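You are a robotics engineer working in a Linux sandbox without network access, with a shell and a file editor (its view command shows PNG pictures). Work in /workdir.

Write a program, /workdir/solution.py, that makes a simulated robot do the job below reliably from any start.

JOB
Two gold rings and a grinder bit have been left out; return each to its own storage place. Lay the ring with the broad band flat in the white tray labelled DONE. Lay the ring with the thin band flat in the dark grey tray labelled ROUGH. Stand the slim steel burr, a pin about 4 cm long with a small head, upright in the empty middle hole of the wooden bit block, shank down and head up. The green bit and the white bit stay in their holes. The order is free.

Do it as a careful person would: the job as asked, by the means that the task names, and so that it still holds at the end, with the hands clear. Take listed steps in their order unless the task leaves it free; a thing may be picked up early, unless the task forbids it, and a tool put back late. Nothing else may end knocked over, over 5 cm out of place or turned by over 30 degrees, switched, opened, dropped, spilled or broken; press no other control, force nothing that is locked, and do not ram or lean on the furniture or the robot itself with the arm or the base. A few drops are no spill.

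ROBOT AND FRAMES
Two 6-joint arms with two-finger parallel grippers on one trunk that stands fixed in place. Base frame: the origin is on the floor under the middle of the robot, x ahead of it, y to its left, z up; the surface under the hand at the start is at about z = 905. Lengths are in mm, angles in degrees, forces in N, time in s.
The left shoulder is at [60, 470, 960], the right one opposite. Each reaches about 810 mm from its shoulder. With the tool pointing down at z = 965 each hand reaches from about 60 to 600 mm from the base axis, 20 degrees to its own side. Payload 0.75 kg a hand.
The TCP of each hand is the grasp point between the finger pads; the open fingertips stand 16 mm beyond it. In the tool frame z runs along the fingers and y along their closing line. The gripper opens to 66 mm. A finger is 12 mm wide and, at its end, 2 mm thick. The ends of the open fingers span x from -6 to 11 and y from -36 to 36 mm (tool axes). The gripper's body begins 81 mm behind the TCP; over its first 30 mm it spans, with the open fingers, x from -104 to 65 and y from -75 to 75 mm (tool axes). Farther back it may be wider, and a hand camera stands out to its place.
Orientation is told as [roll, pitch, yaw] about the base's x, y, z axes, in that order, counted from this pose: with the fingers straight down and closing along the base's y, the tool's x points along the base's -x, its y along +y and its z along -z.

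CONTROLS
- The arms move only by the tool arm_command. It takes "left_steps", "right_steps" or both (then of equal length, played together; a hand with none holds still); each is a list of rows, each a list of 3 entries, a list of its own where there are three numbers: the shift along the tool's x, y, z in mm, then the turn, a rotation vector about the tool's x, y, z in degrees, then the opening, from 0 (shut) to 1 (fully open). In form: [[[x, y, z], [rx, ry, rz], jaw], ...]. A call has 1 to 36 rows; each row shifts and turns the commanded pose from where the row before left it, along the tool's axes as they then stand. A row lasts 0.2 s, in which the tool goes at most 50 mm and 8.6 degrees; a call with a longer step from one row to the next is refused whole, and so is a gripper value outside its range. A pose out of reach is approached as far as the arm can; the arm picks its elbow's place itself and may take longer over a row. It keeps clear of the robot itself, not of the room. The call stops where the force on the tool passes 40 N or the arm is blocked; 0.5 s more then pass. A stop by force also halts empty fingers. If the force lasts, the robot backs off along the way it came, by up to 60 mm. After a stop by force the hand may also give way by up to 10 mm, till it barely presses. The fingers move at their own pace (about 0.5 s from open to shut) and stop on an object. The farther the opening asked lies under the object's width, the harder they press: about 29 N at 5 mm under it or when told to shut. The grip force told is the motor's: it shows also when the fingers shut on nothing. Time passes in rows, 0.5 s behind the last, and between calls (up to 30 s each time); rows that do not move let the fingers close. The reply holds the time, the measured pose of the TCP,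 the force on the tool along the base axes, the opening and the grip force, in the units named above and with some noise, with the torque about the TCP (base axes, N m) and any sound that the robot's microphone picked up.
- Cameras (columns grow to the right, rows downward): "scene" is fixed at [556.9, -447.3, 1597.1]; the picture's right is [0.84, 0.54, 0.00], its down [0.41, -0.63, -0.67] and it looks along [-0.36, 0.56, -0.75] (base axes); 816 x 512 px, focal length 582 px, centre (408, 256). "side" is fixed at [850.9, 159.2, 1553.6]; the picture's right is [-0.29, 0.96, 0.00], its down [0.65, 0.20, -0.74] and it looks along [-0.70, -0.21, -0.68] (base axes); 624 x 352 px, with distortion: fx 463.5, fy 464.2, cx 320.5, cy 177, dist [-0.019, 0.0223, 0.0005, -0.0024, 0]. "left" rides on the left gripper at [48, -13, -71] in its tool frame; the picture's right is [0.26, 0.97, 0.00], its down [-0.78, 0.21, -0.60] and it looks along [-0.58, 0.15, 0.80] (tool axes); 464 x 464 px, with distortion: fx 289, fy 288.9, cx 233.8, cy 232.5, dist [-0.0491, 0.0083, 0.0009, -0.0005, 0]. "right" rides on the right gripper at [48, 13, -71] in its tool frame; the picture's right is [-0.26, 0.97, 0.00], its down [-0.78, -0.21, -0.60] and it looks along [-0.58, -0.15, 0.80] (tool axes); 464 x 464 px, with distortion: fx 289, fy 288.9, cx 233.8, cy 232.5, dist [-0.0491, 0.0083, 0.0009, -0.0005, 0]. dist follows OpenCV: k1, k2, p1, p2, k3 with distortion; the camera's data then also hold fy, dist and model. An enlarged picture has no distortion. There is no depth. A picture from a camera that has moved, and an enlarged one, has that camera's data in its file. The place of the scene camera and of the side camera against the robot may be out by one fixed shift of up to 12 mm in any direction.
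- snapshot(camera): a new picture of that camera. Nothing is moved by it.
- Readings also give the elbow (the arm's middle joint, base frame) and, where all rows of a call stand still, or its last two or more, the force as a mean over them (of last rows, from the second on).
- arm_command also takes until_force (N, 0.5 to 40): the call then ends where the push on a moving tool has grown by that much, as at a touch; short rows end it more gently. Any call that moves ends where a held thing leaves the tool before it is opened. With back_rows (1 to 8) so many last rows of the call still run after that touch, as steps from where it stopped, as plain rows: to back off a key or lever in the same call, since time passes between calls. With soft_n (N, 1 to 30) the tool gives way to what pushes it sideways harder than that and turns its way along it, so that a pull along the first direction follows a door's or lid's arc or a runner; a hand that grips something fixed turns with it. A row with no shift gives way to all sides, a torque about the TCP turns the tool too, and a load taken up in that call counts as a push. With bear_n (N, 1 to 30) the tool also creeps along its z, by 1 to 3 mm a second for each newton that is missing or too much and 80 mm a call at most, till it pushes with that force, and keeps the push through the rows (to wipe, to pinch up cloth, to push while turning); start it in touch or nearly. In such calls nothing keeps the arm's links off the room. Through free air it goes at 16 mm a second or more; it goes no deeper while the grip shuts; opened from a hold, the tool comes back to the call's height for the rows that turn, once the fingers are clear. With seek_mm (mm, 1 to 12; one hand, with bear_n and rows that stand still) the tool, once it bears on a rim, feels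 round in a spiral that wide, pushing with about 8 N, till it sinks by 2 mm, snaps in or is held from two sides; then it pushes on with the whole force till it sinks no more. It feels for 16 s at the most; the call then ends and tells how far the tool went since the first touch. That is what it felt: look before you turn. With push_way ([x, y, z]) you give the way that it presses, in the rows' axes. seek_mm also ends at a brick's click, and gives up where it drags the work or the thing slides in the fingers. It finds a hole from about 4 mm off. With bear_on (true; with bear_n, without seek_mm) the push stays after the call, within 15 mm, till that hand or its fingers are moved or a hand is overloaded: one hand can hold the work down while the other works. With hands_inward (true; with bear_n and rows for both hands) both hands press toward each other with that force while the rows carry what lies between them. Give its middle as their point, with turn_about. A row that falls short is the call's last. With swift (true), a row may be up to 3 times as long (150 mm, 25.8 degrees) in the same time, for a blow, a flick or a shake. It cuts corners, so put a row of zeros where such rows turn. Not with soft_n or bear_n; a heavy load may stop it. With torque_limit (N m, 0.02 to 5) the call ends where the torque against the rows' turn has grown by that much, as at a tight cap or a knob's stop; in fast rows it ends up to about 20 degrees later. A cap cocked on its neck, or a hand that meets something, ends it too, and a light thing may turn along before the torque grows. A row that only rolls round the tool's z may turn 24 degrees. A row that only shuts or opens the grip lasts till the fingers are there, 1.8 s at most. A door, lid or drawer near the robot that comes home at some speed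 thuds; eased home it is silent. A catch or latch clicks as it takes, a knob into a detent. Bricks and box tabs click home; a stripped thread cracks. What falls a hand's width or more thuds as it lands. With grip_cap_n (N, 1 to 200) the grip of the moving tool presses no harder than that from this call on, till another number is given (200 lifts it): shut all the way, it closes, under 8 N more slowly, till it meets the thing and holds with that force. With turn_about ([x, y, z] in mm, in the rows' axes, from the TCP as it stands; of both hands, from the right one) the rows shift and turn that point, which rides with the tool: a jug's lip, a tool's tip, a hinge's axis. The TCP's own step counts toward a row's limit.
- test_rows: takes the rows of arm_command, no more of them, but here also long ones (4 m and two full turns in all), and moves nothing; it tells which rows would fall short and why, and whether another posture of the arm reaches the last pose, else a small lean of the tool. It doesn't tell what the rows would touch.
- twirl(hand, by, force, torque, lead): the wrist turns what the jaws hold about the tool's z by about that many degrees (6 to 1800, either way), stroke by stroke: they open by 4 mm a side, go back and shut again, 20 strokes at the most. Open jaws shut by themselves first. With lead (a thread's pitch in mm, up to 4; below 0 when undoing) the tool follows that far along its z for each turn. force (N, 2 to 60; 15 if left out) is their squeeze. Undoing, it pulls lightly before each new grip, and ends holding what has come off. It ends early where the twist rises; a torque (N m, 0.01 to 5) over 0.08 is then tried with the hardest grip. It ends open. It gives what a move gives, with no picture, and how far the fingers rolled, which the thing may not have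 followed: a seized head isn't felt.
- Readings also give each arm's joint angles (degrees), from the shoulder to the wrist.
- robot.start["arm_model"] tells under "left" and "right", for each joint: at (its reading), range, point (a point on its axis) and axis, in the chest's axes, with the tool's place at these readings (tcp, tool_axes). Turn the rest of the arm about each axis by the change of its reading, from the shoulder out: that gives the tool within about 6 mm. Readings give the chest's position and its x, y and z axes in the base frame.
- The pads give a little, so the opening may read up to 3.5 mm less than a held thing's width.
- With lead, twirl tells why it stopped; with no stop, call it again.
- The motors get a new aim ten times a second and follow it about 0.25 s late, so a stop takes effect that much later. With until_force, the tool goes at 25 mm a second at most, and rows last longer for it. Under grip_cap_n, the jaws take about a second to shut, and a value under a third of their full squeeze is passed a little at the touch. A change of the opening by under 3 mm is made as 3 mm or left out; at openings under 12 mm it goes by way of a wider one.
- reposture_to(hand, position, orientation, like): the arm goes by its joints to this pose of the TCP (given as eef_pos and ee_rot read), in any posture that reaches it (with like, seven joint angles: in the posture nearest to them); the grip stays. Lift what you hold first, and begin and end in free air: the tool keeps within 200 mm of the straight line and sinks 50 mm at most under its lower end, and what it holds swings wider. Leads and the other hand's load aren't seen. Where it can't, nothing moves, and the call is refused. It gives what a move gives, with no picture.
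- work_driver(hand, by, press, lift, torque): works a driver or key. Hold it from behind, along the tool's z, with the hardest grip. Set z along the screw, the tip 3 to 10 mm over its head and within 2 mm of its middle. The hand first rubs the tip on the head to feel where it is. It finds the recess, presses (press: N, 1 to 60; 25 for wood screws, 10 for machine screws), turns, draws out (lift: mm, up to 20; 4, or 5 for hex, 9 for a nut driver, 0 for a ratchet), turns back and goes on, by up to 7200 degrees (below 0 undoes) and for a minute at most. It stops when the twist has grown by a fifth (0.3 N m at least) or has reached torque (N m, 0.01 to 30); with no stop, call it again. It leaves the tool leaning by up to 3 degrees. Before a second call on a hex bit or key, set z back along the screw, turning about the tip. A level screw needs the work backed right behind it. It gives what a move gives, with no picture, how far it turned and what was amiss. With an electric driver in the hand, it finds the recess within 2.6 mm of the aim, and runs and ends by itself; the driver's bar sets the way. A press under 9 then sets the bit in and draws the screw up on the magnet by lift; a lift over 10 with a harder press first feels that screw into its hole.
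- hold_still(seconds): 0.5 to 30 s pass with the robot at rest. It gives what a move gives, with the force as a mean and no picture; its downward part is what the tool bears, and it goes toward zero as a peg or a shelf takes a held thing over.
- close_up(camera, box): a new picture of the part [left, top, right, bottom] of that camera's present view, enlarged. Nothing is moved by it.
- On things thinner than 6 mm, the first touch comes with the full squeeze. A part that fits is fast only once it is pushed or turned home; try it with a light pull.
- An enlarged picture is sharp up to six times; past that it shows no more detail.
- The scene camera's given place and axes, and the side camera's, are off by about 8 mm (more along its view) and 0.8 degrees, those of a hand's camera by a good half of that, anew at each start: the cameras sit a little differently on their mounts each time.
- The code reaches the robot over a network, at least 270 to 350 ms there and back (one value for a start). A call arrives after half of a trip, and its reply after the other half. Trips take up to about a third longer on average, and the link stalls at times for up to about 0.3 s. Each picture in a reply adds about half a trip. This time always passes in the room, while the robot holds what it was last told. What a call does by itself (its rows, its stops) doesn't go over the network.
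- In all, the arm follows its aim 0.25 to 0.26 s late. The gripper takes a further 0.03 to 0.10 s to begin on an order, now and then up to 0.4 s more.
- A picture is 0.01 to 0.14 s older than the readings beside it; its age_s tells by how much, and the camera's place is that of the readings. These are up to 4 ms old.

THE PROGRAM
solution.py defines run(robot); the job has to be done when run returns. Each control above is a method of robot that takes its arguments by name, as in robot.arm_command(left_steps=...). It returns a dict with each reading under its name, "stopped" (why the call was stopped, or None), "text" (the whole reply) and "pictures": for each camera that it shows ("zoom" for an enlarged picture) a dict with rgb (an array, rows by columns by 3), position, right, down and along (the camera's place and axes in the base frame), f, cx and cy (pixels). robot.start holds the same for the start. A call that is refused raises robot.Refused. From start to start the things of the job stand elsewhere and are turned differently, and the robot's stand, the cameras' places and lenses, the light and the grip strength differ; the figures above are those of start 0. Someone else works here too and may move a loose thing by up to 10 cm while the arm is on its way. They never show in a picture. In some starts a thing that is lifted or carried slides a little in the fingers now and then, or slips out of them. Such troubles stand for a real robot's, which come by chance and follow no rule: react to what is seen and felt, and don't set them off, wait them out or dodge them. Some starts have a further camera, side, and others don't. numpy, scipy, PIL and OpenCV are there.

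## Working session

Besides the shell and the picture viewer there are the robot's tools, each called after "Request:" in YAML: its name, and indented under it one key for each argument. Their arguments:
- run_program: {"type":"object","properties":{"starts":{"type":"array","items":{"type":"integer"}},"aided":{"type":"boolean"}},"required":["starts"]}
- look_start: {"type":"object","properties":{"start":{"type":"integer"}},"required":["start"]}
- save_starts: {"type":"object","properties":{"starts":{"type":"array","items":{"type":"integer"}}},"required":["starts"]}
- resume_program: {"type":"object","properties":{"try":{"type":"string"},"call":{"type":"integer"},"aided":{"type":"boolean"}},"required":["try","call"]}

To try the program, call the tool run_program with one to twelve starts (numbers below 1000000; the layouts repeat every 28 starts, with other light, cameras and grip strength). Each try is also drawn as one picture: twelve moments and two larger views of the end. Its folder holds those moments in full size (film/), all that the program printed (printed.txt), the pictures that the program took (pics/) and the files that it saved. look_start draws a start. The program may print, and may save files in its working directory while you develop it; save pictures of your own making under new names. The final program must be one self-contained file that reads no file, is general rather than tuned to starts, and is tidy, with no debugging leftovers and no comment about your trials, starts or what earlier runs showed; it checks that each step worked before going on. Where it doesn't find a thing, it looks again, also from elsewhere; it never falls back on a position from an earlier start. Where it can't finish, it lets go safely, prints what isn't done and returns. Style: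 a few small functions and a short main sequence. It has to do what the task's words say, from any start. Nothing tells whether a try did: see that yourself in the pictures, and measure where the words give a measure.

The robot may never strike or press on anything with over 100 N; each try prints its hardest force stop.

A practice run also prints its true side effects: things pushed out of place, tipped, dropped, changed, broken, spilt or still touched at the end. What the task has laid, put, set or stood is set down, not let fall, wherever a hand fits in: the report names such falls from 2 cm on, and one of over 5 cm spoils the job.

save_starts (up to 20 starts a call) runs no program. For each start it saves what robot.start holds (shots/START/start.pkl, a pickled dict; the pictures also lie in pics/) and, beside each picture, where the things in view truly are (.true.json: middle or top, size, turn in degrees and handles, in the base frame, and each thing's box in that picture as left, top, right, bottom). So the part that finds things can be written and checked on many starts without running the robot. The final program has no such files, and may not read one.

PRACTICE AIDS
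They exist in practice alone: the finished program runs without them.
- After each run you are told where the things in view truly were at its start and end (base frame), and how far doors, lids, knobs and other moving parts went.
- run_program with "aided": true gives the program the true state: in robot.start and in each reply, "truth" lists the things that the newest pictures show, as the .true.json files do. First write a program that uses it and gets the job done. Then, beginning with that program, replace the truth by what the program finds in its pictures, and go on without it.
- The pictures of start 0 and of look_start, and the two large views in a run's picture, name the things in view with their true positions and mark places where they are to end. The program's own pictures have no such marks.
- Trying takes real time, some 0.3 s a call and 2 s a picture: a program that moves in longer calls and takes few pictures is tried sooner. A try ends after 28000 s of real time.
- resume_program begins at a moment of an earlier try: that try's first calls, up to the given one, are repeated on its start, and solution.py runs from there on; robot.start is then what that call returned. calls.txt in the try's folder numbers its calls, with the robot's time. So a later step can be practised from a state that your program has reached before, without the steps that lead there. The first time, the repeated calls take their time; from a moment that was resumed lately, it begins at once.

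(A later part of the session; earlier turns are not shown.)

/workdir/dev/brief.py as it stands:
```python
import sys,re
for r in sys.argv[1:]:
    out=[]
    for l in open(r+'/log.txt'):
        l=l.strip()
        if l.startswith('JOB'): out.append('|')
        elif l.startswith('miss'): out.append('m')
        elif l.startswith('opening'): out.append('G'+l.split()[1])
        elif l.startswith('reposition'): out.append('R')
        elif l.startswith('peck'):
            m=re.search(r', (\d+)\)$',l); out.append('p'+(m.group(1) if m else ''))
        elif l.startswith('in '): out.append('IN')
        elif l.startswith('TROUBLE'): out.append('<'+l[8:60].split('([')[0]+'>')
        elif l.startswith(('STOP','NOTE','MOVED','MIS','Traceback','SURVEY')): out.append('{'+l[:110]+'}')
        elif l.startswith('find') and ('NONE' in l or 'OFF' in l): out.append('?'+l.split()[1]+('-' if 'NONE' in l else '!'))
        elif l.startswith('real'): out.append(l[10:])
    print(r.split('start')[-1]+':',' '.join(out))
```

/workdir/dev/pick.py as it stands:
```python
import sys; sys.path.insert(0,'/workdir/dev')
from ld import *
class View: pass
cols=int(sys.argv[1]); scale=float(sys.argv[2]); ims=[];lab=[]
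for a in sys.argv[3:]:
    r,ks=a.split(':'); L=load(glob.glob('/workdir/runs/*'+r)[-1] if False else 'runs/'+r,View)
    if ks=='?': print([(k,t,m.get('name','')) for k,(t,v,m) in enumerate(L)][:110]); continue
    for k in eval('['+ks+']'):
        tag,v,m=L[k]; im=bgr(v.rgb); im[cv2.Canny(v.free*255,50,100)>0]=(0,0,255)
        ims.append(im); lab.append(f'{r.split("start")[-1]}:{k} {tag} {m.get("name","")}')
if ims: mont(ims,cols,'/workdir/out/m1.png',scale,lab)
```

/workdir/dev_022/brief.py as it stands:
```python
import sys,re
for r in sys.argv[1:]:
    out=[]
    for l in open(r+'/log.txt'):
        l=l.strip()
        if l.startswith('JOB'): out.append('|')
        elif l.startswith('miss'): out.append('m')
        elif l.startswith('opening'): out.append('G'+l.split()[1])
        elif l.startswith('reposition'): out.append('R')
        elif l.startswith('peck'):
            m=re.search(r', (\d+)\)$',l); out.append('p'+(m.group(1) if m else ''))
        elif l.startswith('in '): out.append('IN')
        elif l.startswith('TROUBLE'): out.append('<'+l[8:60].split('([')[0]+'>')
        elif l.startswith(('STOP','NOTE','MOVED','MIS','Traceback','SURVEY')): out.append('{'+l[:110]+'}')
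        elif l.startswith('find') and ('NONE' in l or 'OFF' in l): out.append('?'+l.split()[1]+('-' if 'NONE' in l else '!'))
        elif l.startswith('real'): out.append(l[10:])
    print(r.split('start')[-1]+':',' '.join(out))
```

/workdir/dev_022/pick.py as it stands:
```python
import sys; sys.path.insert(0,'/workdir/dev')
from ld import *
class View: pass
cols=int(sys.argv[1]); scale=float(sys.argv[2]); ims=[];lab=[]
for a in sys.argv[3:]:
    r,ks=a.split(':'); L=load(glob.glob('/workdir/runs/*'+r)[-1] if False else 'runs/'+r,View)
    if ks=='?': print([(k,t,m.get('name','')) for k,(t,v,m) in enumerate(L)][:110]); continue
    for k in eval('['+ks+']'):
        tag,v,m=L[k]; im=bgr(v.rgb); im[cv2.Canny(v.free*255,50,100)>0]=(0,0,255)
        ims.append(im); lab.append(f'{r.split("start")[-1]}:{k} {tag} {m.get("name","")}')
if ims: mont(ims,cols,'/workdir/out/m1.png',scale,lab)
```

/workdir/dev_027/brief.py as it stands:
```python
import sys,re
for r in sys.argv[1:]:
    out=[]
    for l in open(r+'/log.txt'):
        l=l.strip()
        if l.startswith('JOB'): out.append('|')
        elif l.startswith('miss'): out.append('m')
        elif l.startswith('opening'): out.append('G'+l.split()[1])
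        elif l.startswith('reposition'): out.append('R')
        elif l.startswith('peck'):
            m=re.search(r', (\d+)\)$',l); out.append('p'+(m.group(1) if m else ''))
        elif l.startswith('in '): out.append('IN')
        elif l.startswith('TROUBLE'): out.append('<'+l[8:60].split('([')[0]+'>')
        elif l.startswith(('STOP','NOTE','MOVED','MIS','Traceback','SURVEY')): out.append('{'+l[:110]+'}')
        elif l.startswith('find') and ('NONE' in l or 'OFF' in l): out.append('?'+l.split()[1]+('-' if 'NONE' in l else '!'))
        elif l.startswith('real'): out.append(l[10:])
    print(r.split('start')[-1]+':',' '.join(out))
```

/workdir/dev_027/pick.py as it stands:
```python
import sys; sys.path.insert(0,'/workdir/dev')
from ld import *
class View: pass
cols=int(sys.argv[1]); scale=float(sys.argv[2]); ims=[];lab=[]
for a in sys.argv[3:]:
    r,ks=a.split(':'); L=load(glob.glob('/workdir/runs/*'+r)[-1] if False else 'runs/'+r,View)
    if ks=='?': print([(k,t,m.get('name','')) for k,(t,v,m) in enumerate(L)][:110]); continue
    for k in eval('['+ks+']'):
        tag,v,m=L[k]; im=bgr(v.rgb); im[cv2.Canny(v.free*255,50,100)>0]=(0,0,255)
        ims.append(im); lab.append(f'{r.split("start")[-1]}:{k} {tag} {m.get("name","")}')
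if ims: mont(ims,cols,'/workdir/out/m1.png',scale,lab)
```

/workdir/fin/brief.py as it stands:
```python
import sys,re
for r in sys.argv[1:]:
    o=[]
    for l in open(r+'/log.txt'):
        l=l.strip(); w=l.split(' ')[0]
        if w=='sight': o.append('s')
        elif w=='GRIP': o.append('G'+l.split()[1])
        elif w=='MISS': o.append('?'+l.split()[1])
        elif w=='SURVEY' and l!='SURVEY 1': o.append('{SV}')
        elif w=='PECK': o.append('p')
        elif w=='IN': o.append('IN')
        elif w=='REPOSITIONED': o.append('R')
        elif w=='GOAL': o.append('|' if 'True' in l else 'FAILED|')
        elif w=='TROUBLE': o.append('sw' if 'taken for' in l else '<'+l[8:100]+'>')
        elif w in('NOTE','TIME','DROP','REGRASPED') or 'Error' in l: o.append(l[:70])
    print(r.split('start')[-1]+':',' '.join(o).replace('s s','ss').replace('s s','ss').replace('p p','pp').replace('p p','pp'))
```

Request:
run_program:
  starts: [1212,1213,1214,1215,1216,1217,1218,1219]
  aided: true

```text
start 1212: the program ran to its end; ended at 1210 s after 597 calls; force stops 0; side effects: none; picture: runs/029_start1212/film.png
truly, at the start (base frame, mm): broad cast ring middle [254.0, 128.0, 908.0], turned 66.0 degrees; white ring tray top [412.0, 274.0, 908.0], turned 86.0 degrees; rough ring middle [299.0, 10.0, 907.0], turned 64.0 degrees; grey ring tray top [411.0, -31.0, 908.0], turned -90.0 degrees; steel burr bit middle [339.0, -150.0, 908.0], turned 90.0 degrees; bit block middle hole top [435.0, -250.0, 915.0], turned -5.0 degrees; green rubber point middle [406.0, -249.0, 936.0], turned -5.0 degrees; grey ring tray middle [411.0, -31.0, 913.0], turned -90.0 degrees; white ring tray middle [412.0, 274.0, 913.0], turned 86.0 degrees; wooden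 bit block middle [435.0, -250.0, 915.0], turned -5.0 degrees; white felt bob middle [465.0, -252.0, 935.0], turned -5.0 degrees; wooden ring stick middle [518.0, 10.0, 916.0], turned 94.0 degrees; blow gun trigger middle [522.0, -263.0, 914.0], turned to -0.0 degrees (shut 0.0, open 14.0); blue blow gun middle [546.0, -235.0, 914.0], turned 90.0 degrees; red rouge bar middle [600.0, -60.0, 916.0], turned 100.0 degrees; yellow polishing cloth middle [602.0, 152.0, 906.0], its own corners [[690.0, 68.0, 906.0], [686.0, 235.0, 907.0], [519.0, 233.0, 908.0], [522.0, 67.0, 906.0]], 100% lying open
truly, at the end (base frame, mm): broad cast ring middle [254.0, 128.0, 908.0], turned 66.0 degrees; white ring tray top [412.0, 274.0, 908.0], turned 86.0 degrees; rough ring middle [299.0, 10.0, 907.0], turned 64.0 degrees; grey ring tray top [411.0, -31.0, 908.0], turned -90.0 degrees; steel burr bit middle [425.0, -248.0, 927.0], turned 40.0 degrees; bit block middle hole top [436.0, -249.0, 915.0], turned -5.0 degrees; green rubber point middle [407.0, -248.0, 936.0], turned -5.0 degrees; wooden bit block middle [436.0, -249.0, 915.0], turned -5.0 degrees; white felt bob middle [466.0, -252.0, 935.0], turned -5.0 degrees; grey ring tray middle [411.0, -31.0, 913.0], turned -90.0 degrees; blow gun trigger middle [522.0, -263.0, 914.0], turned to -0.0 degrees (shut 0.0, open 14.0); blue blow gun middle [546.0, -235.0, 914.0], turned 90.0 degrees; wooden ring stick middle [518.0, 10.0, 916.0], turned 94.0 degrees; red rouge bar middle [600.0, -60.0, 916.0], turned 100.0 degrees; white ring tray middle [412.0, 274.0, 913.0], turned 86.0 degrees; steel ring peg middle [650.0, -150.0, 947.0], turned 90.0 degrees
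truly, parts that move: blow gun trigger turns from 0 (shut) to 14 (open) degrees: -0 at the start, -0 to -0 on the way, -0 at the end; red air cock turns from 0 (shut) to 90 (open) degrees: 90 at the start, 90 to 90 on the way, 90 at the end; bench scale tare button slides from 0 (shut) to 2 (open) mm: -0 at the start, -0 to -0 on the way, -0 at the end; press ram slides from 0 (shut) to 42 (open) mm: 0 at the start, 0 to 0 on the way, 0 at the end
Note: what was taken for the white tray is the grey tray.
Note: what was taken for the broad ring is the thin ring.
Note: staged drop.
Note: staged drop.
Note: staged drop.
Note: the burr is nowhere to be seen.
Note: the burr is nowhere to be seen.
Note: the burr is nowhere to be seen.
Note: the burr is nowhere to be seen.

start 1213: the program ran to its end; ended at 1326 s after 637 calls; force stops 0; side effects: none; picture: runs/029_start1213/film.png
truly, at the start (base frame, mm): broad cast ring middle [271.0, 143.0, 908.0], turned 139.0 degrees; white ring tray top [393.0, 359.0, 908.0], turned -97.0 degrees; rough ring middle [283.0, 11.0, 907.0], turned 174.0 degrees; grey ring tray top [401.0, 149.0, 908.0], turned 148.0 degrees; steel burr bit middle [339.0, -50.0, 908.0], turned 90.0 degrees; bit block middle hole top [414.0, -149.0, 915.0], turned -76.0 degrees; green rubber point middle [406.0, -121.0, 936.0], turned -76.0 degrees; grey ring tray middle [401.0, 149.0, 913.0], turned 148.0 degrees; white felt bob middle [421.0, -178.0, 935.0], turned -76.0 degrees; white ring tray middle [393.0, 359.0, 913.0], turned -97.0 degrees; wooden bit block middle [414.0, -149.0, 915.0], turned -76.0 degrees; wooden ring stick middle [518.0, 110.0, 916.0], turned 94.0 degrees; blow gun trigger middle [522.0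, -163.0, 914.0], turned to -0.0 degrees (shut 0.0, open 14.0); yellow polishing cloth middle [602.0, 252.0, 906.0], its own corners [[690.0, 168.0, 906.0], [686.0, 335.0, 907.0], [519.0, 333.0, 908.0], [522.0, 167.0, 906.0]], 100% lying open; blue blow gun middle [546.0, -135.0, 914.0], turned 90.0 degrees; red rouge bar middle [600.0, 40.0, 916.0], turned 100.0 degrees
truly, at the end (base frame, mm): broad cast ring middle [271.0, 143.0, 908.0], turned 139.0 degrees; white ring tray top [393.0, 359.0, 908.0], turned -97.0 degrees; rough ring middle [283.0, 11.0, 907.0], turned 174.0 degrees; grey ring tray top [401.0, 149.0, 908.0], turned 148.0 degrees; steel burr bit middle [418.0, -147.0, 944.0], turned 179.0 degrees; bit block middle hole top [414.0, -149.0, 915.0], turned -76.0 degrees; grey ring tray middle [401.0, 149.0, 913.0], turned 148.0 degrees; white felt bob middle [421.0, -178.0, 935.0], turned -76.0 degrees; green rubber point middle [406.0, -121.0, 936.0], turned -76.0 degrees; white ring tray middle [393.0, 359.0, 913.0], turned -97.0 degrees; wooden bit block middle [414.0, -149.0, 915.0], turned -76.0 degrees; red air cock middle [558.0, -470.0, 967.0], turned to 90.0 degrees (shut 0.0, open 90.0); wooden ring stick middle [518.0, 110.0, 916.0], turned 94.0 degrees; blow gun trigger middle [522.0, -163.0, 914.0], turned to -0.0 degrees (shut 0.0, open 14.0); blue blow gun middle [546.0, -135.0, 914.0], turned 90.0 degrees; vice jaw middle [232.0, -770.0, 975.0], slid to -0.0 (shut 0.0, open 80.0)
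truly, parts that move: blow gun trigger turns from 0 (shut) to 14 (open) degrees: -0 at the start, -0 to -0 on the way, -0 at the end; red air cock turns from 0 (shut) to 90 (open) degrees: 90 at the start, 90 to 90 on the way, 90 at the end; vice jaw slides from 0 (shut) to 80 (open) mm: -0 at the start, -0 to -0 on the way, -0 at the end; press ram slides from 0 (shut) to 42 (open) mm: 0 at the start, 0 to 0 on the way, 0 at the end; bench scale tare button slides from 0 (shut) to 2 (open) mm: -0 at the start, -0 to -0 on the way, -0 at the end; cotton polishing mop turns from 0 (shut) to 360 (open) degrees: 0 at the start, 0 to 0 on the way, 0 at the end
Note: what was taken for the white tray is the grey tray.
Note: what was taken for the broad ring is the thin ring.
Note: staged drop.
Note: staged drop.
Note: staged drop.
Note: the burr is nowhere to be seen.
Note: the burr is nowhere to be seen.
Note: the burr is nowhere to be seen.
Note: the burr is nowhere to be seen.

start 1214: the program ran to its end; ended at 471 s after 273 calls; force stops 0; side effects: none; picture: runs/029_start1214/film.png
truly, at the start (base frame, mm): broad cast ring middle [292.0, 137.0, 908.0], turned 7.0 degrees; white ring tray top [426.0, 277.0, 908.0], turned 29.0 degrees; rough ring middle [321.0, 15.0, 907.0], turned 98.0 degrees; grey ring tray top [402.0, 11.0, 908.0], turned 76.0 degrees; steel burr bit middle [339.0, -100.0, 908.0], turned 90.0 degrees; bit block middle hole top [308.0, -213.0, 915.0], turned 73.0 degrees; white felt bob middle [317.0, -184.0, 935.0], turned 72.0 degrees; green rubber point middle [300.0, -241.0, 936.0], turned 73.0 degrees; wooden bit block middle [308.0, -213.0, 915.0], turned 73.0 degrees; grey ring tray middle [402.0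, 11.0, 913.0], turned 76.0 degrees; white ring tray middle [426.0, 277.0, 913.0], turned 29.0 degrees; wooden ring stick middle [518.0, 60.0, 916.0], turned 94.0 degrees; blow gun trigger middle [522.0, -213.0, 914.0], turned to -0.0 degrees (shut 0.0, open 14.0); blue blow gun middle [546.0, -185.0, 914.0], turned 90.0 degrees; yellow polishing cloth middle [602.0, 202.0, 906.0], its own corners [[690.0, 118.0, 906.0], [686.0, 285.0, 907.0], [519.0, 283.0, 908.0], [522.0, 117.0, 906.0]], 100% lying open; red rouge bar middle [600.0, -10.0, 916.0], turned 100.0 degrees
truly, at the end (base frame, mm): broad cast ring middle [292.0, 137.0, 908.0], turned 7.0 degrees; white ring tray top [426.0, 277.0, 908.0], turned 29.0 degrees; rough ring middle [321.0, 15.0, 907.0], turned 98.0 degrees; grey ring tray top [402.0, 11.0, 908.0], turned 76.0 degrees; steel burr bit middle [300.0, -212.0, 944.0], turned 43.0 degrees; bit block middle hole top [302.0, -211.0, 915.0], turned 73.0 degrees; green rubber point middle [295.0, -238.0, 935.0], turned 73.0 degrees; wooden bit block middle [302.0, -211.0, 915.0], turned 73.0 degrees; white felt bob middle [311.0, -182.0, 935.0], turned 72.0 degrees; white ring tray middle [426.0, 277.0, 913.0], turned 29.0 degrees; blow gun trigger middle [522.0, -213.0, 914.0], turned to -0.0 degrees (shut 0.0, open 14.0); blue blow gun middle [546.0, -185.0, 914.0], turned 90.0 degrees; grey ring tray middle [402.0, 11.0, 913.0], turned 76.0 degrees; blue blow gun hose middle [618.0, -298.0, 910.0]; wooden ring stick middle [518.0, 60.0, 916.0], turned 94.0 degrees; yellow polishing cloth middle [602.0, 202.0, 906.0], its own corners [[690.0, 118.0, 906.0], [686.0, 285.0, 907.0], [519.0, 283.0, 908.0], [522.0, 117.0, 906.0]], 100% lying open
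truly, parts that move: blow gun trigger turns from 0 (shut) to 14 (open) degrees: -0 at the start, -0 to -0 on the way, -0 at the end; red air cock turns from 0 (shut) to 90 (open) degrees: 90 at the start, 90 to 90 on the way, 90 at the end; bench scale tare button slides from 0 (shut) to 2 (open) mm: -0 at the start, -0 to -0 on the way, -0 at the end; press ram slides from 0 (shut) to 42 (open) mm: 0 at the start, 0 to 0 on the way, 0 at the end
Note: what was taken for the white tray is the grey tray.
Note: what was taken for the broad ring is the thin ring.
Note: staged drop.
Note: staged drop.
Note: staged drop.

start 1215: the program ran to its end; ended at 1181 s after 614 calls; force stops 0; side effects: none; picture: runs/029_start1215/film.png
truly, at the start (base frame, mm): broad cast ring middle [435.0, 101.0, 908.0], turned -15.0 degrees; white ring tray top [380.0, 277.0, 908.0], turned -44.0 degrees; rough ring middle [293.0, 84.0, 907.0], turned -54.0 degrees; grey ring tray top [398.0, -4.0, 908.0], turned 94.0 degrees; steel burr bit middle [339.0, -100.0, 908.0], turned 90.0 degrees; bit block middle hole top [446.0, -287.0, 915.0], turned 91.0 degrees; white ring tray middle [380.0, 277.0, 913.0], turned -44.0 degrees; grey ring tray middle [398.0, -4.0, 913.0], turned 94.0 degrees; white felt bob middle [446.0, -257.0, 935.0], turned 91.0 degrees; wooden ring stick middle [518.0, 60.0, 916.0], turned 94.0 degrees; wooden bit block middle [446.0, -287.0, 915.0], turned 91.0 degrees; green rubber point middle [448.0, -316.0, 936.0], turned 91.0 degrees; blow gun trigger middle [522.0, -213.0, 914.0], turned to -0.0 degrees (shut 0.0, open 14.0); blue blow gun middle [546.0, -185.0, 914.0], turned 90.0 degrees; yellow polishing cloth middle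 [602.0, 203.0, 906.0], its own corners [[690.0, 118.0, 906.0], [686.0, 286.0, 907.0], [519.0, 284.0, 908.0], [522.0, 117.0, 906.0]], 100% lying open; red rouge bar middle [600.0, -10.0, 916.0], turned 100.0 degrees
truly, at the end (base frame, mm): broad cast ring middle [435.0, 101.0, 908.0], turned -15.0 degrees; white ring tray top [380.0, 277.0, 908.0], turned -44.0 degrees; rough ring middle [293.0, 84.0, 907.0], turned -54.0 degrees; grey ring tray top [398.0, -4.0, 908.0], turned 94.0 degrees; steel burr bit middle [449.0, -287.0, 944.0], turned 107.0 degrees; bit block middle hole top [449.0, -295.0, 915.0], turned 91.0 degrees; white felt bob middle [448.0, -265.0, 935.0], turned 91.0 degrees; grey ring tray middle [398.0, -4.0, 913.0], turned 94.0 degrees; wooden bit block middle [449.0, -295.0, 915.0], turned 91.0 degrees; blow gun trigger middle [522.0, -213.0, 914.0], turned to -0.0 degrees (shut 0.0, open 14.0); green rubber point middle [451.0, -327.0, 935.0], turned 90.0 degrees; blue blow gun middle [546.0, -185.0, 914.0], turned 90.0 degrees; white ring tray middle [380.0, 277.0, 913.0], turned -44.0 degrees; wooden ring stick middle [518.0, 60.0, 916.0], turned 94.0 degrees; red rouge bar middle [600.0, -10.0, 916.0], turned 100.0 degrees; steel ring peg middle [650.0, -100.0, 947.0], turned 90.0 degrees
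truly, parts that move: blow gun trigger turns from 0 (shut) to 14 (open) degrees: -0 at the start, -0 to -0 on the way, -0 at the end; red air cock turns from 0 (shut) to 90 (open) degrees: 90 at the start, 90 to 90 on the way, 90 at the end; bench scale tare button slides from 0 (shut) to 2 (open) mm: -0 at the start, -0 to -0 on the way, -0 at the end; press ram slides from 0 (shut) to 42 (open) mm: 0 at the start, 0 to 0 on the way, 0 at the end
Note: what was taken for the white tray is the grey tray.
Note: what was taken for the broad ring is the thin ring.
Note: staged drop.
Note: staged drop.
Note: staged drop.
Note: the burr is nowhere to be seen.
Note: the burr is not lying where it was.
Note: the burr is nowhere to be seen.
Note: the burr is nowhere to be seen.

start 1216: the program ran to its end; ended at 956 s after 433 calls; force stops 0; side effects: none; picture: runs/029_start1216/film.png
truly, at the start (base frame, mm): broad cast ring middle [334.0, 140.0, 908.0], turned 99.0 degrees; white ring tray top [340.0, 271.0, 908.0], turned 2.0 degrees; rough ring middle [336.0, -18.0, 907.0], turned 33.0 degrees; grey ring tray top [440.0, 0.0, 908.0], turned 90.0 degrees; steel burr bit middle [339.0, -100.0, 908.0], turned 90.0 degrees; bit block middle hole top [366.0, -235.0, 915.0], turned -29.0 degrees; green rubber point middle [340.0, -222.0, 936.0], turned -29.0 degrees; white ring tray middle [340.0, 271.0, 913.0], turned 2.0 degrees; wooden bit block middle [366.0, -235.0, 915.0], turned -29.0 degrees; white felt bob middle [392.0, -249.0, 935.0], turned -29.0 degrees; grey ring tray middle [440.0, 0.0, 913.0], turned 90.0 degrees; wooden ring stick middle [518.0, 60.0, 916.0], turned 94.0 degrees; blow gun trigger middle [522.0, -213.0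, 914.0], turned to -0.0 degrees (shut 0.0, open 14.0); yellow polishing cloth middle [602.0, 202.0, 906.0], its own corners [[690.0, 118.0, 906.0], [686.0, 285.0, 907.0], [519.0, 283.0, 908.0], [522.0, 117.0, 906.0]], 100% lying open; blue blow gun middle [546.0, -185.0, 914.0], turned 90.0 degrees; red rouge bar middle [600.0, -10.0, 916.0], turned 100.0 degrees
truly, at the end (base frame, mm): broad cast ring middle [334.0, 140.0, 908.0], turned 99.0 degrees; white ring tray top [340.0, 271.0, 908.0], turned 2.0 degrees; rough ring middle [336.0, -18.0, 907.0], turned 33.0 degrees; grey ring tray top [440.0, 0.0, 908.0], turned 90.0 degrees; steel burr bit middle [353.0, -214.0, 927.0], turned 32.0 degrees; bit block middle hole top [366.0, -235.0, 915.0], turned -29.0 degrees; green rubber point middle [340.0, -221.0, 936.0], turned -29.0 degrees; wooden bit block middle [366.0, -235.0, 915.0], turned -29.0 degrees; white ring tray middle [340.0, 271.0, 913.0], turned 2.0 degrees; white felt bob middle [393.0, -249.0, 935.0], turned -29.0 degrees; grey ring tray middle [440.0, 0.0, 913.0], turned 90.0 degrees; blow gun trigger middle [522.0, -213.0, 914.0], turned to -0.0 degrees (shut 0.0, open 14.0); bench scale tare button middle [534.0, 525.0, 924.0], slid to -0.0 (shut 0.0, open 2.0); blue blow gun middle [546.0, -185.0, 914.0], turned 90.0 degrees; wooden ring stick middle [518.0, 60.0, 916.0], turned 94.0 degrees; red rouge bar middle [600.0, -10.0, 916.0], turned 100.0 degrees
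truly, parts that move: blow gun trigger turns from 0 (shut) to 14 (open) degrees: -0 at the start, -0 to -0 on the way, -0 at the end; red air cock turns from 0 (shut) to 90 (open) degrees: 90 at the start, 90 to 90 on the way, 90 at the end; bench scale tare button slides from 0 (shut) to 2 (open) mm: -0 at the start, -0 to -0 on the way, -0 at the end; press ram slides from 0 (shut) to 42 (open) mm: 0 at the start, 0 to 0 on the way, 0 at the end; cotton polishing mop turns from 0 (shut) to 360 (open) degrees: 0 at the start, 0 to 0 on the way, 0 at the end
Note: what was taken for the broad ring is the thin ring.
Note: staged drop.
Note: the burr is nowhere to be seen.
Note: the burr is nowhere to be seen.
Note: the burr is nowhere to be seen.
Note: the burr is nowhere to be seen.

start 1217: the program ran to its end; ended at 341 s after 192 calls; force stops 0; side effects: none; picture: runs/029_start1217/film.png
truly, at the start (base frame, mm): broad cast ring middle [323.0, 107.0, 908.0], turned 80.0 degrees; white ring tray top [394.0, 267.0, 908.0], turned 153.0 degrees; rough ring middle [272.0, -48.0, 907.0], turned 133.0 degrees; grey ring tray top [391.0, 2.0, 908.0], turned -85.0 degrees; steel burr bit middle [339.0, -100.0, 908.0], turned 90.0 degrees; bit block middle hole top [395.0, -288.0, 915.0], turned -41.0 degrees; grey ring tray middle [391.0, 2.0, 913.0], turned -85.0 degrees; white ring tray middle [394.0, 267.0, 913.0], turned 153.0 degrees; wooden bit block middle [395.0, -288.0, 915.0], turned -41.0 degrees; white felt bob middle [418.0, -307.0, 935.0], turned -41.0 degrees; wooden ring stick middle [518.0, 60.0, 916.0], turned 94.0 degrees; blow gun trigger middle [522.0, -213.0, 914.0], turned to -0.0 degrees (shut 0.0, open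 14.0); blue blow gun middle [546.0, -185.0, 914.0], turned 90.0 degrees; red rouge bar middle [600.0, -10.0, 916.0], turned 100.0 degrees; yellow polishing cloth middle [602.0, 203.0, 906.0], its own corners [[690.0, 118.0, 906.0], [686.0, 286.0, 907.0], [519.0, 284.0, 908.0], [522.0, 117.0, 906.0]], 100% lying open
truly, at the end (base frame, mm): broad cast ring middle [323.0, 107.0, 908.0], turned 80.0 degrees; white ring tray top [394.0, 267.0, 908.0], turned 153.0 degrees; rough ring middle [272.0, -48.0, 907.0], turned 133.0 degrees; grey ring tray top [391.0, 2.0, 908.0], turned -85.0 degrees; steel burr bit middle [340.0, -301.0, 907.0], turned 48.0 degrees; bit block middle hole top [396.0, -287.0, 915.0], turned -41.0 degrees; green rubber point middle [374.0, -269.0, 936.0], turned -41.0 degrees; white felt bob middle [419.0, -307.0, 935.0], turned -41.0 degrees; wooden bit block middle [396.0, -287.0, 915.0], turned -41.0 degrees; blow gun trigger middle [522.0, -213.0, 914.0], turned to -0.0 degrees (shut 0.0, open 14.0); blue blow gun middle [546.0, -185.0, 914.0], turned 90.0 degrees; blue blow gun hose middle [618.0, -298.0, 910.0]; white ring tray middle [394.0, 267.0, 913.0], turned 153.0 degrees; red air cock middle [558.0, -520.0, 967.0], turned to 90.0 degrees (shut 0.0, open 90.0); grey ring tray middle [391.0, 2.0, 913.0], turned -85.0 degrees; steel ring peg middle [650.0, -100.0, 947.0], turned 90.0 degrees
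truly, parts that move: blow gun trigger turns from 0 (shut) to 14 (open) degrees: -0 at the start, -0 to -0 on the way, -0 at the end; red air cock turns from 0 (shut) to 90 (open) degrees: 90 at the start, 90 to 90 on the way, 90 at the end; bench scale tare button slides from 0 (shut) to 2 (open) mm: -0 at the start, -0 to -0 on the way, -0 at the end
Note: what was taken for the white tray is the grey tray.
Note: the fingers do not find the surface beside the burr.
Note: the fingers do not find the surface beside the burr.
Note: staged drop.

start 1218: the program ran to its end; ended at 788 s after 505 calls; force stops 0; side effects: none; picture: runs/029_start1218/film.png
truly, at the start (base frame, mm): broad cast ring middle [304.0, 95.0, 908.0], turned -17.0 degrees; white ring tray top [348.0, 253.0, 908.0], turned -113.0 degrees; rough ring middle [299.0, 51.0, 907.0], turned -94.0 degrees; grey ring tray top [440.0, 0.0, 908.0], turned 90.0 degrees; steel burr bit middle [339.0, -100.0, 908.0], turned 90.0 degrees; bit block middle hole top [362.0, -241.0, 915.0], turned 169.0 degrees; white ring tray middle [348.0, 253.0, 913.0], turned -113.0 degrees; white felt bob middle [333.0, -235.0, 935.0], turned 169.0 degrees; green rubber point middle [391.0, -245.0, 936.0], turned 169.0 degrees; wooden bit block middle [362.0, -241.0, 915.0], turned 169.0 degrees; grey ring tray middle [440.0, 0.0, 913.0], turned 90.0 degrees; wooden ring stick middle [518.0, 60.0, 916.0], turned 94.0 degrees; blow gun trigger middle [522.0, -213.0, 914.0], turned to -0.0 degrees (shut 0.0, open 14.0); blue blow gun middle [546.0, -185.0, 914.0], turned 90.0 degrees; yellow polishing cloth middle [602.0, 203.0, 906.0], its own corners [[690.0, 118.0, 906.0], [686.0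, 286.0, 907.0], [519.0, 284.0, 908.0], [522.0, 117.0, 906.0]], 100% lying open; red rouge bar middle [600.0, -10.0, 916.0], turned 100.0 degrees
truly, at the end (base frame, mm): broad cast ring middle [304.0, 95.0, 908.0], turned -17.0 degrees; white ring tray top [348.0, 253.0, 908.0], turned -113.0 degrees; rough ring middle [299.0, 51.0, 907.0], turned -94.0 degrees; grey ring tray top [440.0, 0.0, 908.0], turned 90.0 degrees; steel burr bit middle [366.0, -230.0, 934.0], turned 20.0 degrees; bit block middle hole top [364.0, -230.0, 915.0], turned 166.0 degrees; green rubber point middle [392.0, -236.0, 935.0], turned 166.0 degrees; white felt bob middle [335.0, -223.0, 935.0], turned 166.0 degrees; wooden bit block middle [364.0, -230.0, 915.0], turned 166.0 degrees; blow gun trigger middle [522.0, -213.0, 914.0], turned to -0.0 degrees (shut 0.0, open 14.0); blue blow gun middle [546.0, -185.0, 914.0], turned 90.0 degrees; white ring tray middle [348.0, 253.0, 913.0], turned -113.0 degrees; blue blow gun hose middle [618.0, -298.0, 910.0]; grey ring tray middle [440.0, 0.0, 913.0], turned 90.0 degrees; red air cock middle [558.0, -520.0, 967.0], turned to 90.0 degrees (shut 0.0, open 90.0); steel ring peg middle [650.0, -100.0, 947.0], turned 90.0 degrees
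truly, parts that move: blow gun trigger turns from 0 (shut) to 14 (open) degrees: -0 at the start, -0 to -0 on the way, -0 at the end; red air cock turns from 0 (shut) to 90 (open) degrees: 90 at the start, 90 to 90 on the way, 90 at the end; bench scale tare button slides from 0 (shut) to 2 (open) mm: -0 at the start, -0 to -0 on the way, -0 at the end; press ram slides from 0 (shut) to 42 (open) mm: 0 at the start, 0 to 0 on the way, 0 at the end; cotton polishing mop turns from 0 (shut) to 360 (open) degrees: 0 at the start, 0 to 0 on the way, 0 at the end
Note: what was taken for the white tray is the grey tray.
Note: staged drop.
Note: the burr was not gripped.
Note: staged drop.
Note: staged drop.
Note: no way was found to grasp the burr.
Note: no way was found to grasp the burr.

start 1219: the program ran to its end; ended at 468 s after 237 calls; force stops 0; side effects: none; picture: runs/029_start1219/film.png
truly, at the start (base frame, mm): broad cast ring middle [245.0, 136.0, 908.0], turned 37.0 degrees; white ring tray top [356.0, 177.0, 908.0], turned 41.0 degrees; rough ring middle [231.0, 41.0, 907.0], turned -134.0 degrees; grey ring tray top [361.0, -5.0, 908.0], turned -55.0 degrees; steel burr bit middle [339.0, -150.0, 908.0], turned 90.0 degrees; bit block middle hole top [396.0, -266.0, 915.0], turned -177.0 degrees; white felt bob middle [366.0, -267.0, 935.0], turned -177.0 degrees; white ring tray middle [356.0, 177.0, 913.0], turned 41.0 degrees; grey ring tray middle [361.0, -5.0, 913.0], turned -55.0 degrees; green rubber point middle [425.0, -264.0, 936.0], turned -177.0 degrees; wooden bit block middle [396.0, -266.0, 915.0], turned -177.0 degrees; blow gun trigger middle [522.0, -263.0, 914.0], turned to -0.0 degrees (shut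 0.0, open 14.0); wooden ring stick middle [518.0, 10.0, 916.0], turned 94.0 degrees; blue blow gun middle [546.0, -235.0, 914.0], turned 90.0 degrees; red rouge bar middle [600.0, -60.0, 916.0], turned 100.0 degrees; yellow polishing cloth middle [602.0, 153.0, 906.0], its own corners [[690.0, 68.0, 906.0], [686.0, 236.0, 907.0], [519.0, 234.0, 908.0], [522.0, 67.0, 906.0]], 100% lying open
truly, at the end (base frame, mm): broad cast ring middle [245.0, 136.0, 908.0], turned 37.0 degrees; white ring tray top [356.0, 177.0, 908.0], turned 41.0 degrees; rough ring middle [231.0, 41.0, 907.0], turned -134.0 degrees; grey ring tray top [361.0, -5.0, 908.0], turned -55.0 degrees; steel burr bit middle [372.0, -276.0, 927.0], turned -74.0 degrees; bit block middle hole top [396.0, -266.0, 915.0], turned -177.0 degrees; white felt bob middle [366.0, -267.0, 935.0], turned -177.0 degrees; wooden bit block middle [396.0, -266.0, 915.0], turned -177.0 degrees; green rubber point middle [425.0, -264.0, 936.0], turned -177.0 degrees; blow gun trigger middle [522.0, -263.0, 914.0], turned to -0.0 degrees (shut 0.0, open 14.0); blue blow gun middle [546.0, -235.0, 914.0], turned 90.0 degrees; white ring tray middle [356.0, 177.0, 913.0], turned 41.0 degrees; bench scale tare button middle [534.0, 475.0, 924.0], slid to -0.0 (shut 0.0, open 2.0); blue blow gun hose middle [618.0, -348.0, 910.0]; grey ring tray middle [361.0, -5.0, 913.0], turned -55.0 degrees; red air cock middle [558.0, -570.0, 967.0], turned to 90.0 degrees (shut 0.0, open 90.0)
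truly, parts that move: blow gun trigger turns from 0 (shut) to 14 (open) degrees: -0 at the start, -0 to -0 on the way, -0 at the end; red air cock turns from 0 (shut) to 90 (open) degrees: 90 at the start, 90 to 90 on the way, 90 at the end; bench scale tare button slides from 0 (shut) to 2 (open) mm: -0 at the start, -0 to -0 on the way, -0 at the end; cotton polishing mop turns from 0 (shut) to 360 (open) degrees: 0 at the start, 0 to 0 on the way, 0 at the end
Note: staged drop.
Note: staged drop.
Note: no way was found to grasp the burr.
Note: no way was found to grasp the burr.
Note: no way was found to grasp the burr.
Note: no way was found to grasp the burr.
```

```bash
cd /workdir; python3 fin/brief.py runs/029* | sed 's/\(?burr \)\{3,\}/?* /g; s/<staged drop>//g; s/the burr is nowhere to be seen/NW/g; s/{SV} ?\* {SV} ?\* //g'; echo; for s in 1214 1217; do echo $s; grep -v "touch\|leads" runs/029_start$s/log.txt | tail -n 22 | cut -c1-200; done
```

```text
1212: sw sw ss G1.6 DROP 1 [-7. -0. 12.] ([423.0, -329.0, 907.0], 87)  ?burr ?burr sss G1.6 R sss G1.6 DROP 2 [-1.  0. 21.] ([421.0, -169.0, 907.0], 87)  ?burr ss G1.6 R ssssss G2.4 DROP 3 [ 0. -2. 44.] ([425.0, -248.0, 927.0], 87)  ?* <NW> ?* <NW> ?* <NW> ?* <NW> DROP end ([425.0, -248.0, 927.0], 87) [436.0, -249.0, 915.0] TIME 2011 cpu 248
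1213: sw sw ss G1.7 R sss G1.7 DROP 1 [-1.  6. 15.] ([335.0, -155.0, 907.0], 87)  ?* ss G1.7 R ssssss G1.7 DROP 2 [-3.  1. 17.] ([345.0, -157.0, 907.0], 87)  ?* sss G1.4 R ss G1.4 DROP 3 [-2.  1. 19.] ([418.0, -147.0, 944.0], 0)  ?* <NW> ?* <NW> ?* <NW> ?* <NW> DROP end ([418.0, -147.0, 944.0], 0) [414.0, -149.0, 915.0] TIME 2078 cpu 269
1214: sw sw sss G1.4 DROP 1 [-3.  0. 22.] ([345.0, -221.0, 907.0], 87)  ?* sss G1.8 R sss G1.5 DROP 2 [ 0.  5. 13.] ([377.0, -228.0, 907.0], 87)  ?* ss G1.8 R sss G1.8 DROP 3 [-1. -2. 21.] ([300.0, -212.0, 944.0], 0)  | DROP end ([300.0, -212.0, 944.0], 0) [302.0, -211.0, 915.0] TIME 735 cpu 62
1215: sw sw ss G1.8 R sss G1.8 DROP 1 [-1.  1. 23.] ([431.0, -287.0, 926.0], 90)  ss G1.6 R ssssss G3.2 NOTE 225 ['heard: thud'] DROP 2 [-0.  8.  7.] ([512.0, -285.0, 907.0], 87)  ?* ss G1.8 R ssssss G1.4 DROP 3 [-1.  8. 11.] ([449.0, -287.0, 944.0], 0)  ?* <NW> ?burr ?burr <the burr is not lying where it was> ?* <NW> ?* <NW> DROP end ([449.0, -287.0, 944.0], 0) [449.0, -295.0, 915.0] TIME 1875 cpu 221
1216: sw ss G1.5 R ss G1.8 DROP 1 [-3.  4. 14.] ([360.0, -230.0, 944.0], 5)  ?* <NW> ?* <NW> ?* <NW> ?* <NW> DROP end ([353.0, -214.0, 927.0], 87) [366.0, -235.0, 915.0] TIME 1600 cpu 240
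1217: sw sss G1.9 R s <the fingers do not find the surface beside the burr> s <the fingers do not find the surface beside the burr> sss G1.9 DROP 1 [-4.  0. 10.] ([340.0, -301.0, 907.0], 87)  DROP end ([340.0, -301.0, 907.0], 87) [396.0, -287.0, 915.0] TIME 521 cpu 47
1218: sw sss G1.8 DROP 1 [-6.  2. 12.] ([345.0, -308.0, 907.0], 87)  ?burr ?burr ss G1.8 R ss G3.5 <the burr was not gripped> ss G1.6 DROP 2 [-8.  1. 10.] ([372.0, -166.0, 907.0], 87)  ?burr ss G1.8 R ss G1.8 R sssss G1.8 DROP 3 [-6.  1.  9.] ([327.0, -268.0, 907.0], 87)  ?* <no way was found to grasp the burr> <no way was found to grasp the burr> sss G1.8 R sssss G1.8 pp IN DROP end ([366.0, -230.0, 934.0], 7) [364.0, -230.0, 915.0] TIME 1328 cpu 86
1219: sss G1.7 DROP 1 [-1. -1. 19.] ([404.0, -334.0, 907.0], 87)  ?burr ?burr ss G1.7 R ?* {SV} ?* {SV} sss G1.7 DROP 2 [ 0. -0. 46.] ([372.0, -276.0, 927.0], 87)  <no way was found to grasp the burr> <no way was found to grasp the burr> <no way was found to grasp the burr> <no way was found to grasp the burr> DROP end ([372.0, -276.0, 927.0], 87) [396.0, -266.0, 915.0] TIME 704 cpu 97

1214
 LOOK block right [ 301. -214.] ['0.63 [ 301.53 -214.24] h252 t0.03'] 62 
 MISS burr right [ 307. -213.] [] 63 ([377.0, -228.0, 907.0], 87)
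 MISS burr right [ 307. -155.] [] 64 ([377.0, -228.0, 907.0], 87)
 MISS burr right [ 307. -271.] [] 65 ([377.0, -228.0, 907.0], 87)
 LOOK burr right [ 365. -213.] ['0.75 [ 378.63 -232.19] h514 t0.00'] 66 ([377.0, -228.0, 907.0], 87)
  sight burr 0.63 [ 378.77 -231.71] h517 t0.00 tip [ 378.46 -231.94  973.69] offset 0.0
  sight burr 0.56 [ 378.07 -230.18] h514 t0.00 tip [ 376.65 -232.39  904.74] offset -1.4
GRIP 1.8
REPOSITIONED
 LOOK block right [ 302. -214.] ['0.63 [ 301.19 -214.39] h252 t0.04'] 69 
 LOOK burr right [ 418. -239.] ['0.92 [ 418.84 -236.04] h836 t0.00'] 70 ([418.0, -235.0, 907.0], 87)
  sight burr 0.66 [ 417.87 -237.52] h839 t0.00 tip [ 420.42 -235.68  973.09] offset 0.0
  sight burr 0.66 [ 418.94 -237.15] h840 t0.00 tip [ 418.82 -240.96  908.2 ] offset -0.8
  sight burr 0.67 [ 419.12 -237.31] h840 t0.00 tip [ 421.36 -240.86  907.9 ] offset -0.8
GRIP 1.8
    hole [ 304.57 -217.37  927.59] end [11.03 -0.35 10.28]
DROP 3 [-1. -2. 21.] ([300.0, -212.0, 944.0], 0)
TROUBLE staged drop
 LOOK block right [ 301. -214.] ['0.56 [ 302.07 -214.17] h251 t0.89'] 77 
GOAL True
DROP end ([300.0, -212.0, 944.0], 0) [302.0, -211.0, 915.0]
TIME 735 cpu 62
1217
REPOSITIONED
 LOOK block right [ 386. -309.] ['0.45 [ 385.88 -309.67] h143 t0.02'] 40 
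 LOOK burr right [ 318. -142.] ['0.98 [ 324.66 -151.28] h345 t0.00'] 41 ([316.0, -142.0, 907.0], 87)
  sight burr 0.59 [ 318.53 -145.51] h339 t0.00 tip [ 321.27 -149.67  972.31] offset 0.0
TROUBLE the fingers do not find the surface beside the burr
 LOOK block right [ 386. -310.] ['0.45 [ 385.86 -309.82] h143 t0.02'] 43 
 LOOK burr right [ 319. -146.] ['0.97 [ 323.72 -151.32] h345 t0.00'] 44 ([316.0, -142.0, 907.0], 87)
  sight burr 0.58 [ 320.47 -145.83] h341 t0.00 tip [ 320.3  -149.25  972.93] offset 0.0
TROUBLE the fingers do not find the surface beside the burr
 LOOK block right [ 386. -310.] ['0.45 [ 385.46 -309.99] h143 t0.03'] 46 
 LOOK burr right [ 320. -146.] ['1.00 [ 323.32 -151.7 ] h345 t0.00'] 47 ([316.0, -142.0, 907.0], 87)
  sight burr 0.58 [ 320.24 -145.46] h340 t0.00 tip [ 319.36 -149.96  972.93] offset 0.0
  sight burr 0.65 [ 315.27 -146.37] h341 t0.00 tip [ 313.84 -145.27  907.51] offset 11.8
  sight burr 0.66 [ 314.87 -146.62] h342 t0.00 tip [ 310.98 -144.99  908.68] offset 12.9
GRIP 1.9
    hole [ 373.71 -299.38  920.49] end [10.36  0.05 11.05]
    hole [ 370.03 -295.58  920.49] end [10.36  0.05 11.05]
    hole [ 382.88 -277.68  913.76] end [10.6  -0.03 11.25]
DROP 1 [-4.  0. 10.] ([340.0, -301.0, 907.0], 87)
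TROUBLE staged drop
DROP end ([340.0, -301.0, 907.0], 87) [396.0, -287.0, 915.0]
TIME 521 cpu 47
```

```bash
cd /workdir; grep -v "leads" runs/029_start1217/log.txt | head -24 | cut -c1-200; grep touch runs/029_start1217/log.txt | sed -n 4,8p | cut -c1-200; echo; grep -v "touch" runs/029_start1219/log.txt | grep -A28 REPOS | cut -c1-170; echo; for r in runs/028* runs/029*; do echo -n "${r: -4}: "; grep "sight" $r/log.txt | awk '{print $NF}' | grep -v "^0.0$" | tr '\n' ' '; echo; done
```

```text
SURVEY 1
 LOOK white tray left [392.   1.] ['0.68 [391.71   1.29] h95 t-0.76'] 28 
 LOOK grey tray left [394. 264.] ['0.72 [395.58 266.3 ] h153 t-0.10'] 29 
TROUBLE what was taken for the white tray is the grey tray
 LOOK broad ring left [324. 105.] ['0.88 [322.91 106.52] h0 t5.61'] 30 
 LOOK thin ring right [288. -56.] ['0.90 [285.73 -52.03] h0 t3.63'] 31 
 LOOK block right [ 397. -310.] ['0.40 [ 385.42 -308.88] h145 t0.05'] 32 
 LOOK burr right [ 350. -108.] ['0.93 [ 346.09 -109.24] h5 t0.00'] 33 ([339.0, -100.0, 908.0], 87)
 LOOK block right [ 385. -309.] ['0.44 [ 385.81 -309.32] h143 t0.04'] 34 
 LOOK burr right [ 346. -109.] ['0.91 [ 346.11 -108.99] h5 t0.00'] 35 ([339.0, -100.0, 908.0], 87)
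 LOOK grey tray right [392.   1.] ['0.62 [399.9   -9.08] h93 t-0.59'] 36 
  sight burr 0.63 [ 344.74 -102.96] h2 t0.00 tip [ 345.93 -108.22  965.19] offset 0.0
   touch () [16.5 16.1 12.9 11.3  8.1  5.   4.3  0.6 -2.3 -3.2 -3.1]
  sight burr 0.63 [341.86 -99.43] h2 t0.00 tip [ 342.46 -105.38  904.95] offset 3.1
   touch () [ 0.3  0.5  0.2 -0.  -0. ]
  sight burr 0.63 [341.64 -98.74] h3 t0.00 tip [ 340.69 -101.1   905.17] offset 3.1
GRIP 1.9
   touch () [20.4 19.9 18.1 15.7 11.8 10.9  7.1  6.3  2.3  0.9  0.9  0.8]
REPOSITIONED
 LOOK block right [ 386. -309.] ['0.45 [ 385.88 -309.67] h143 t0.02'] 40 
 LOOK burr right [ 318. -142.] ['0.98 [ 324.66 -151.28] h345 t0.00'] 41 ([316.0, -142.0, 907.0], 87)
  sight burr 0.59 [ 318.53 -145.51] h339 t0.00 tip [ 321.27 -149.67  972.31] offset 0.0
   touch () [ 13.3  13.3  12.8  11.1   7.7   5.8   1.4  -0.5  -3.   -5.6  -8.  -10.5 -12.2 -12.2 -12.3]
TROUBLE the fingers do not find the surface beside the burr
   touch () [ 13.3  13.3  12.8  11.1   7.7   5.8   1.4  -0.5  -3.   -5.6  -8.  -10.5 -12.2 -12.2 -12.3]
   touch () [ 12.9  12.9  11.5   8.8   5.9   5.    1.8  -1.4  -4.1  -6.6  -7.2 -11.1 -12.4 -12.4 -12.4]
   touch () [ 12.4  12.4  11.9  10.6   7.7   4.9   2.4  -0.2  -1.2  -4.5  -7.4 -10.6 -11.5 -11.7 -11.7 -11.8]
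   touch () [ 3.2  3.3  3.1  1.2 -1.1 -1.1 -1.1]
   touch (1.5, 6.0) [ 9.8 10.1  9.6  9.5  6.8  5.   5.   4.8  4.9  4.9  4.8  4.9]

REPOSITIONED
 LOOK block right [ 394. -269.] ['0.62 [ 394.2 -268.7] h3 t0.01'] 48 
 MISS burr right [ 398. -360.] [] 49 ([396.0, -360.0, 907.0], 87)
 MISS burr right [ 398. -302.] [] 50 ([396.0, -360.0, 907.0], 87)
 MISS burr right [ 398. -418.] [] 51 ([396.0, -360.0, 907.0], 87)
 MISS burr right [ 456. -360.] [] 52 ([396.0, -360.0, 907.0], 87)
 MISS burr right [ 340. -360.] [] 53 ([396.0, -360.0, 907.0], 87)
 MISS burr right [ 456. -302.] [] 54 ([396.0, -360.0, 907.0], 87)
 MISS burr right [ 456. -418.] [] 55 ([396.0, -360.0, 907.0], 87)
 MISS burr right [ 340. -302.] [] 56 ([396.0, -360.0, 907.0], 87)
 MISS burr right [ 340. -418.] [] 57 ([396.0, -360.0, 907.0], 87)
SURVEY 2
 leads burr [(0.84, 395.0, -361.0), (0.72, 351.0, -73.0), (0.71, 339.0, 68.0), (0.71, 409.0, 2.0)]
 MISS burr right [ 395. -361.] [] 68 ([396.0, -360.0, 907.0], 87)
 MISS burr right [351. -73.] [] 69 ([396.0, -360.0, 907.0], 87)
 MISS burr left [339.  68.] [] 70 ([396.0, -360.0, 907.0], 87)
 MISS burr left [409.   2.] [] 71 ([396.0, -360.0, 907.0], 87)
SURVEY 3
 leads burr [(0.84, 396.0, -362.0), (0.66, 465.0, -264.0), (0.66, 242.0, -136.0), (0.66, 583.0, -92.0)]
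 LOOK burr right [ 396. -362.] ['0.69 [ 392.11 -361.93] h-2 t0.00'] 82 ([396.0, -360.0, 907.0], 87)
  sight burr 0.73 [ 395.67 -360.92] h1 t0.00 tip [ 386.72 -362.21  975.78] offset 0.0
  sight burr 0.64 [ 397.55 -360.49] h1 t0.00 tip [ 389.66 -361.43  907.66] offset -2.2
  sight burr 0.67 [ 397.33 -360.68] h1 t0.00 tip [ 392.64 -359.98  908.23] offset -1.9
GRIP 1.7
DROP 2 [ 0. -0. 46.] ([372.0, -276.0, 927.0], 87)
TROUBLE staged drop
 LOOK block right [ 394. -269.] ['0.58 [ 394.25 -268.43] h3 t0.01'] 88 
 LOOK burr right [ 392. -269.] ['0.92 [ 387.99 -271.62] h194 t0.00'] 89 ([372.0, -276.0, 927.0], 87)
TROUBLE no way was found to grasp the burr

1200: 0.1 0.4 -0.2 0.3 -0.9 -1.2 -1.0 -1.1 
1201: -2.2 -0.9 -1.0 -5.4 -5.4 
1202: 0.1 1.3 0.5 7.0 7.0 
1203: 0.7 1.0 1.2 0.5 -0.8 -3.0 -2.9 
1204: -1.2 -1.5 -1.0 -2.4 -0.5 -2.5 -0.7 
1205: 0.6 0.4 0.6 0.5 3.4 3.5 
1206: 0.2 0.8 -0.8 -0.3 2.0 2.4 
1207: -1.3 -1.5 1.3 1.7 0.9 1.3 
1208: -0.6 -0.3 -1.6 -0.6 -1.8 -5.7 -5.7 
1209: 0.4 1.0 -3.6 -4.5 -4.6 
1210: 0.2 0.4 1.2 6.2 6.7 6.8 
1211: -1.4 -1.9 -3.0 0.8 0.9 
1212: -2.5 -1.0 -1.0 -3.2 -3.0 -1.4 -4.7 -4.6 -4.7 -4.3 -4.7 
1213: 0.4 1.4 1.2 -0.0 1.1 -0.2 0.6 1.0 0.5 -0.0 0.3 3.2 
1214: -4.2 -4.5 -1.3 -1.1 -4.8 -3.7 -1.4 -0.8 -0.8 
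1215: -2.0 -7.5 -7.6 -1.2 2.1 2.2 2.5 2.4 2.4 -1.2 2.4 3.3 3.0 2.7 3.1 
1216: -0.1 0.7 
1217: 3.1 3.1 11.8 12.9 
1218: -4.8 -3.2 -0.9 2.2 2.5 -1.4 -1.4 -0.6 -0.8 -0.5 -0.9 -2.3 -1.9 -1.8 -2.2 -2.3 -1.7 
1219: -1.4 -1.5 -0.8 -2.2 -1.9 
```

```bash
cd /workdir; python3 dev/pick.py 4 0.75 029_start1219:49,82,89 029_start1217:32 029_start1214:77 029_start1212:$(grep -A3 "DROP 3" runs/029_start1212/log.txt | grep -o "\] [0-9]\+ " | tr -d '] ' | tail -1) 029_start1216:$(grep -A3 "DROP 1" runs/029_start1216/log.txt | grep -o "\] [0-9]\+ " | tr -d '] ' | tail -1) 029_start1213:$(grep -A2 "DROP 3" runs/029_start1213/log.txt | grep -o "\] [0-9]\+ " | tr -d '] ' | tail -1); for s in 012_start8 013_start0 013_start8 023_start42 023_start45 026_start1000; do echo $s; grep -A5 "held thing left" runs/$s/log.txt | cut -c1-170 | tail -n +2; done
```

```text
012_start8
Traceback (most recent call last):
  File "solution.py", line 533, in run
    _run(Spy(robot))
    ~~~~^^^^^^^^^^^^
  File "solution.py", line 480, in run
--
<run_path>.Trouble: the right arm stopped: stopped in row 2 (right hand): the held thing left the tool; the commanded pose is now the measured one

real time 60 cpu 3
013_start0
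Traceback (most recent call last):
  File "solution.py", line 533, in run
    _run(Spy(robot))
    ~~~~^^^^^^^^^^^^
  File "solution.py", line 495, in run
--
<run_path>.Trouble: the right arm stopped: stopped in row 7 (right hand): the held thing left the tool; the commanded pose is now the measured one

real time 321 cpu 5
013_start8
Traceback (most recent call last):
  File "solution.py", line 533, in run
    _run(Spy(robot))
    ~~~~^^^^^^^^^^^^
  File "solution.py", line 486, in run
--
<run_path>.Trouble: the right arm stopped: stopped in row 5 (right hand): the held thing left the tool; the commanded pose is now the measured one

real time 75 cpu 3
023_start42
TROUBLE the right arm stopped: stopped in row 23 (right hand): the held thing left the tool; the commanded pose is now the measured one ([440.0, -83.0, 907.0], 87)
   green 0.31 [-0.66  1.51 -1.02]
 find block right 0.63 [ 360.21 -236.82] h349 t0.05 d[-2.  4.]
   burrs []
 find burr right NONE ([440.0, -83.0, 907.0], 87)
SURVEY 2
023_start45
TROUBLE the right arm stopped: stopped in row 6 (right hand): the held thing left the tool; the commanded pose is now the measured one ([380.0, -132.0, 907.0], 87)
real time 982 cpu 60
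026_start1000
   NOTE 354 ['heard: thud']
TROUBLE the right arm stopped: stopped in row 10 (right hand): the held thing left the tool; the commanded pose is now the measured one None
   green 0.32 [-1.11  2.59 -1.16]
 find block right 0.55 [ 408.17 -145.43] h299 t0.02 d[0. 0.]
   burrs []
 find burr right NONE None
SURVEY 2
```

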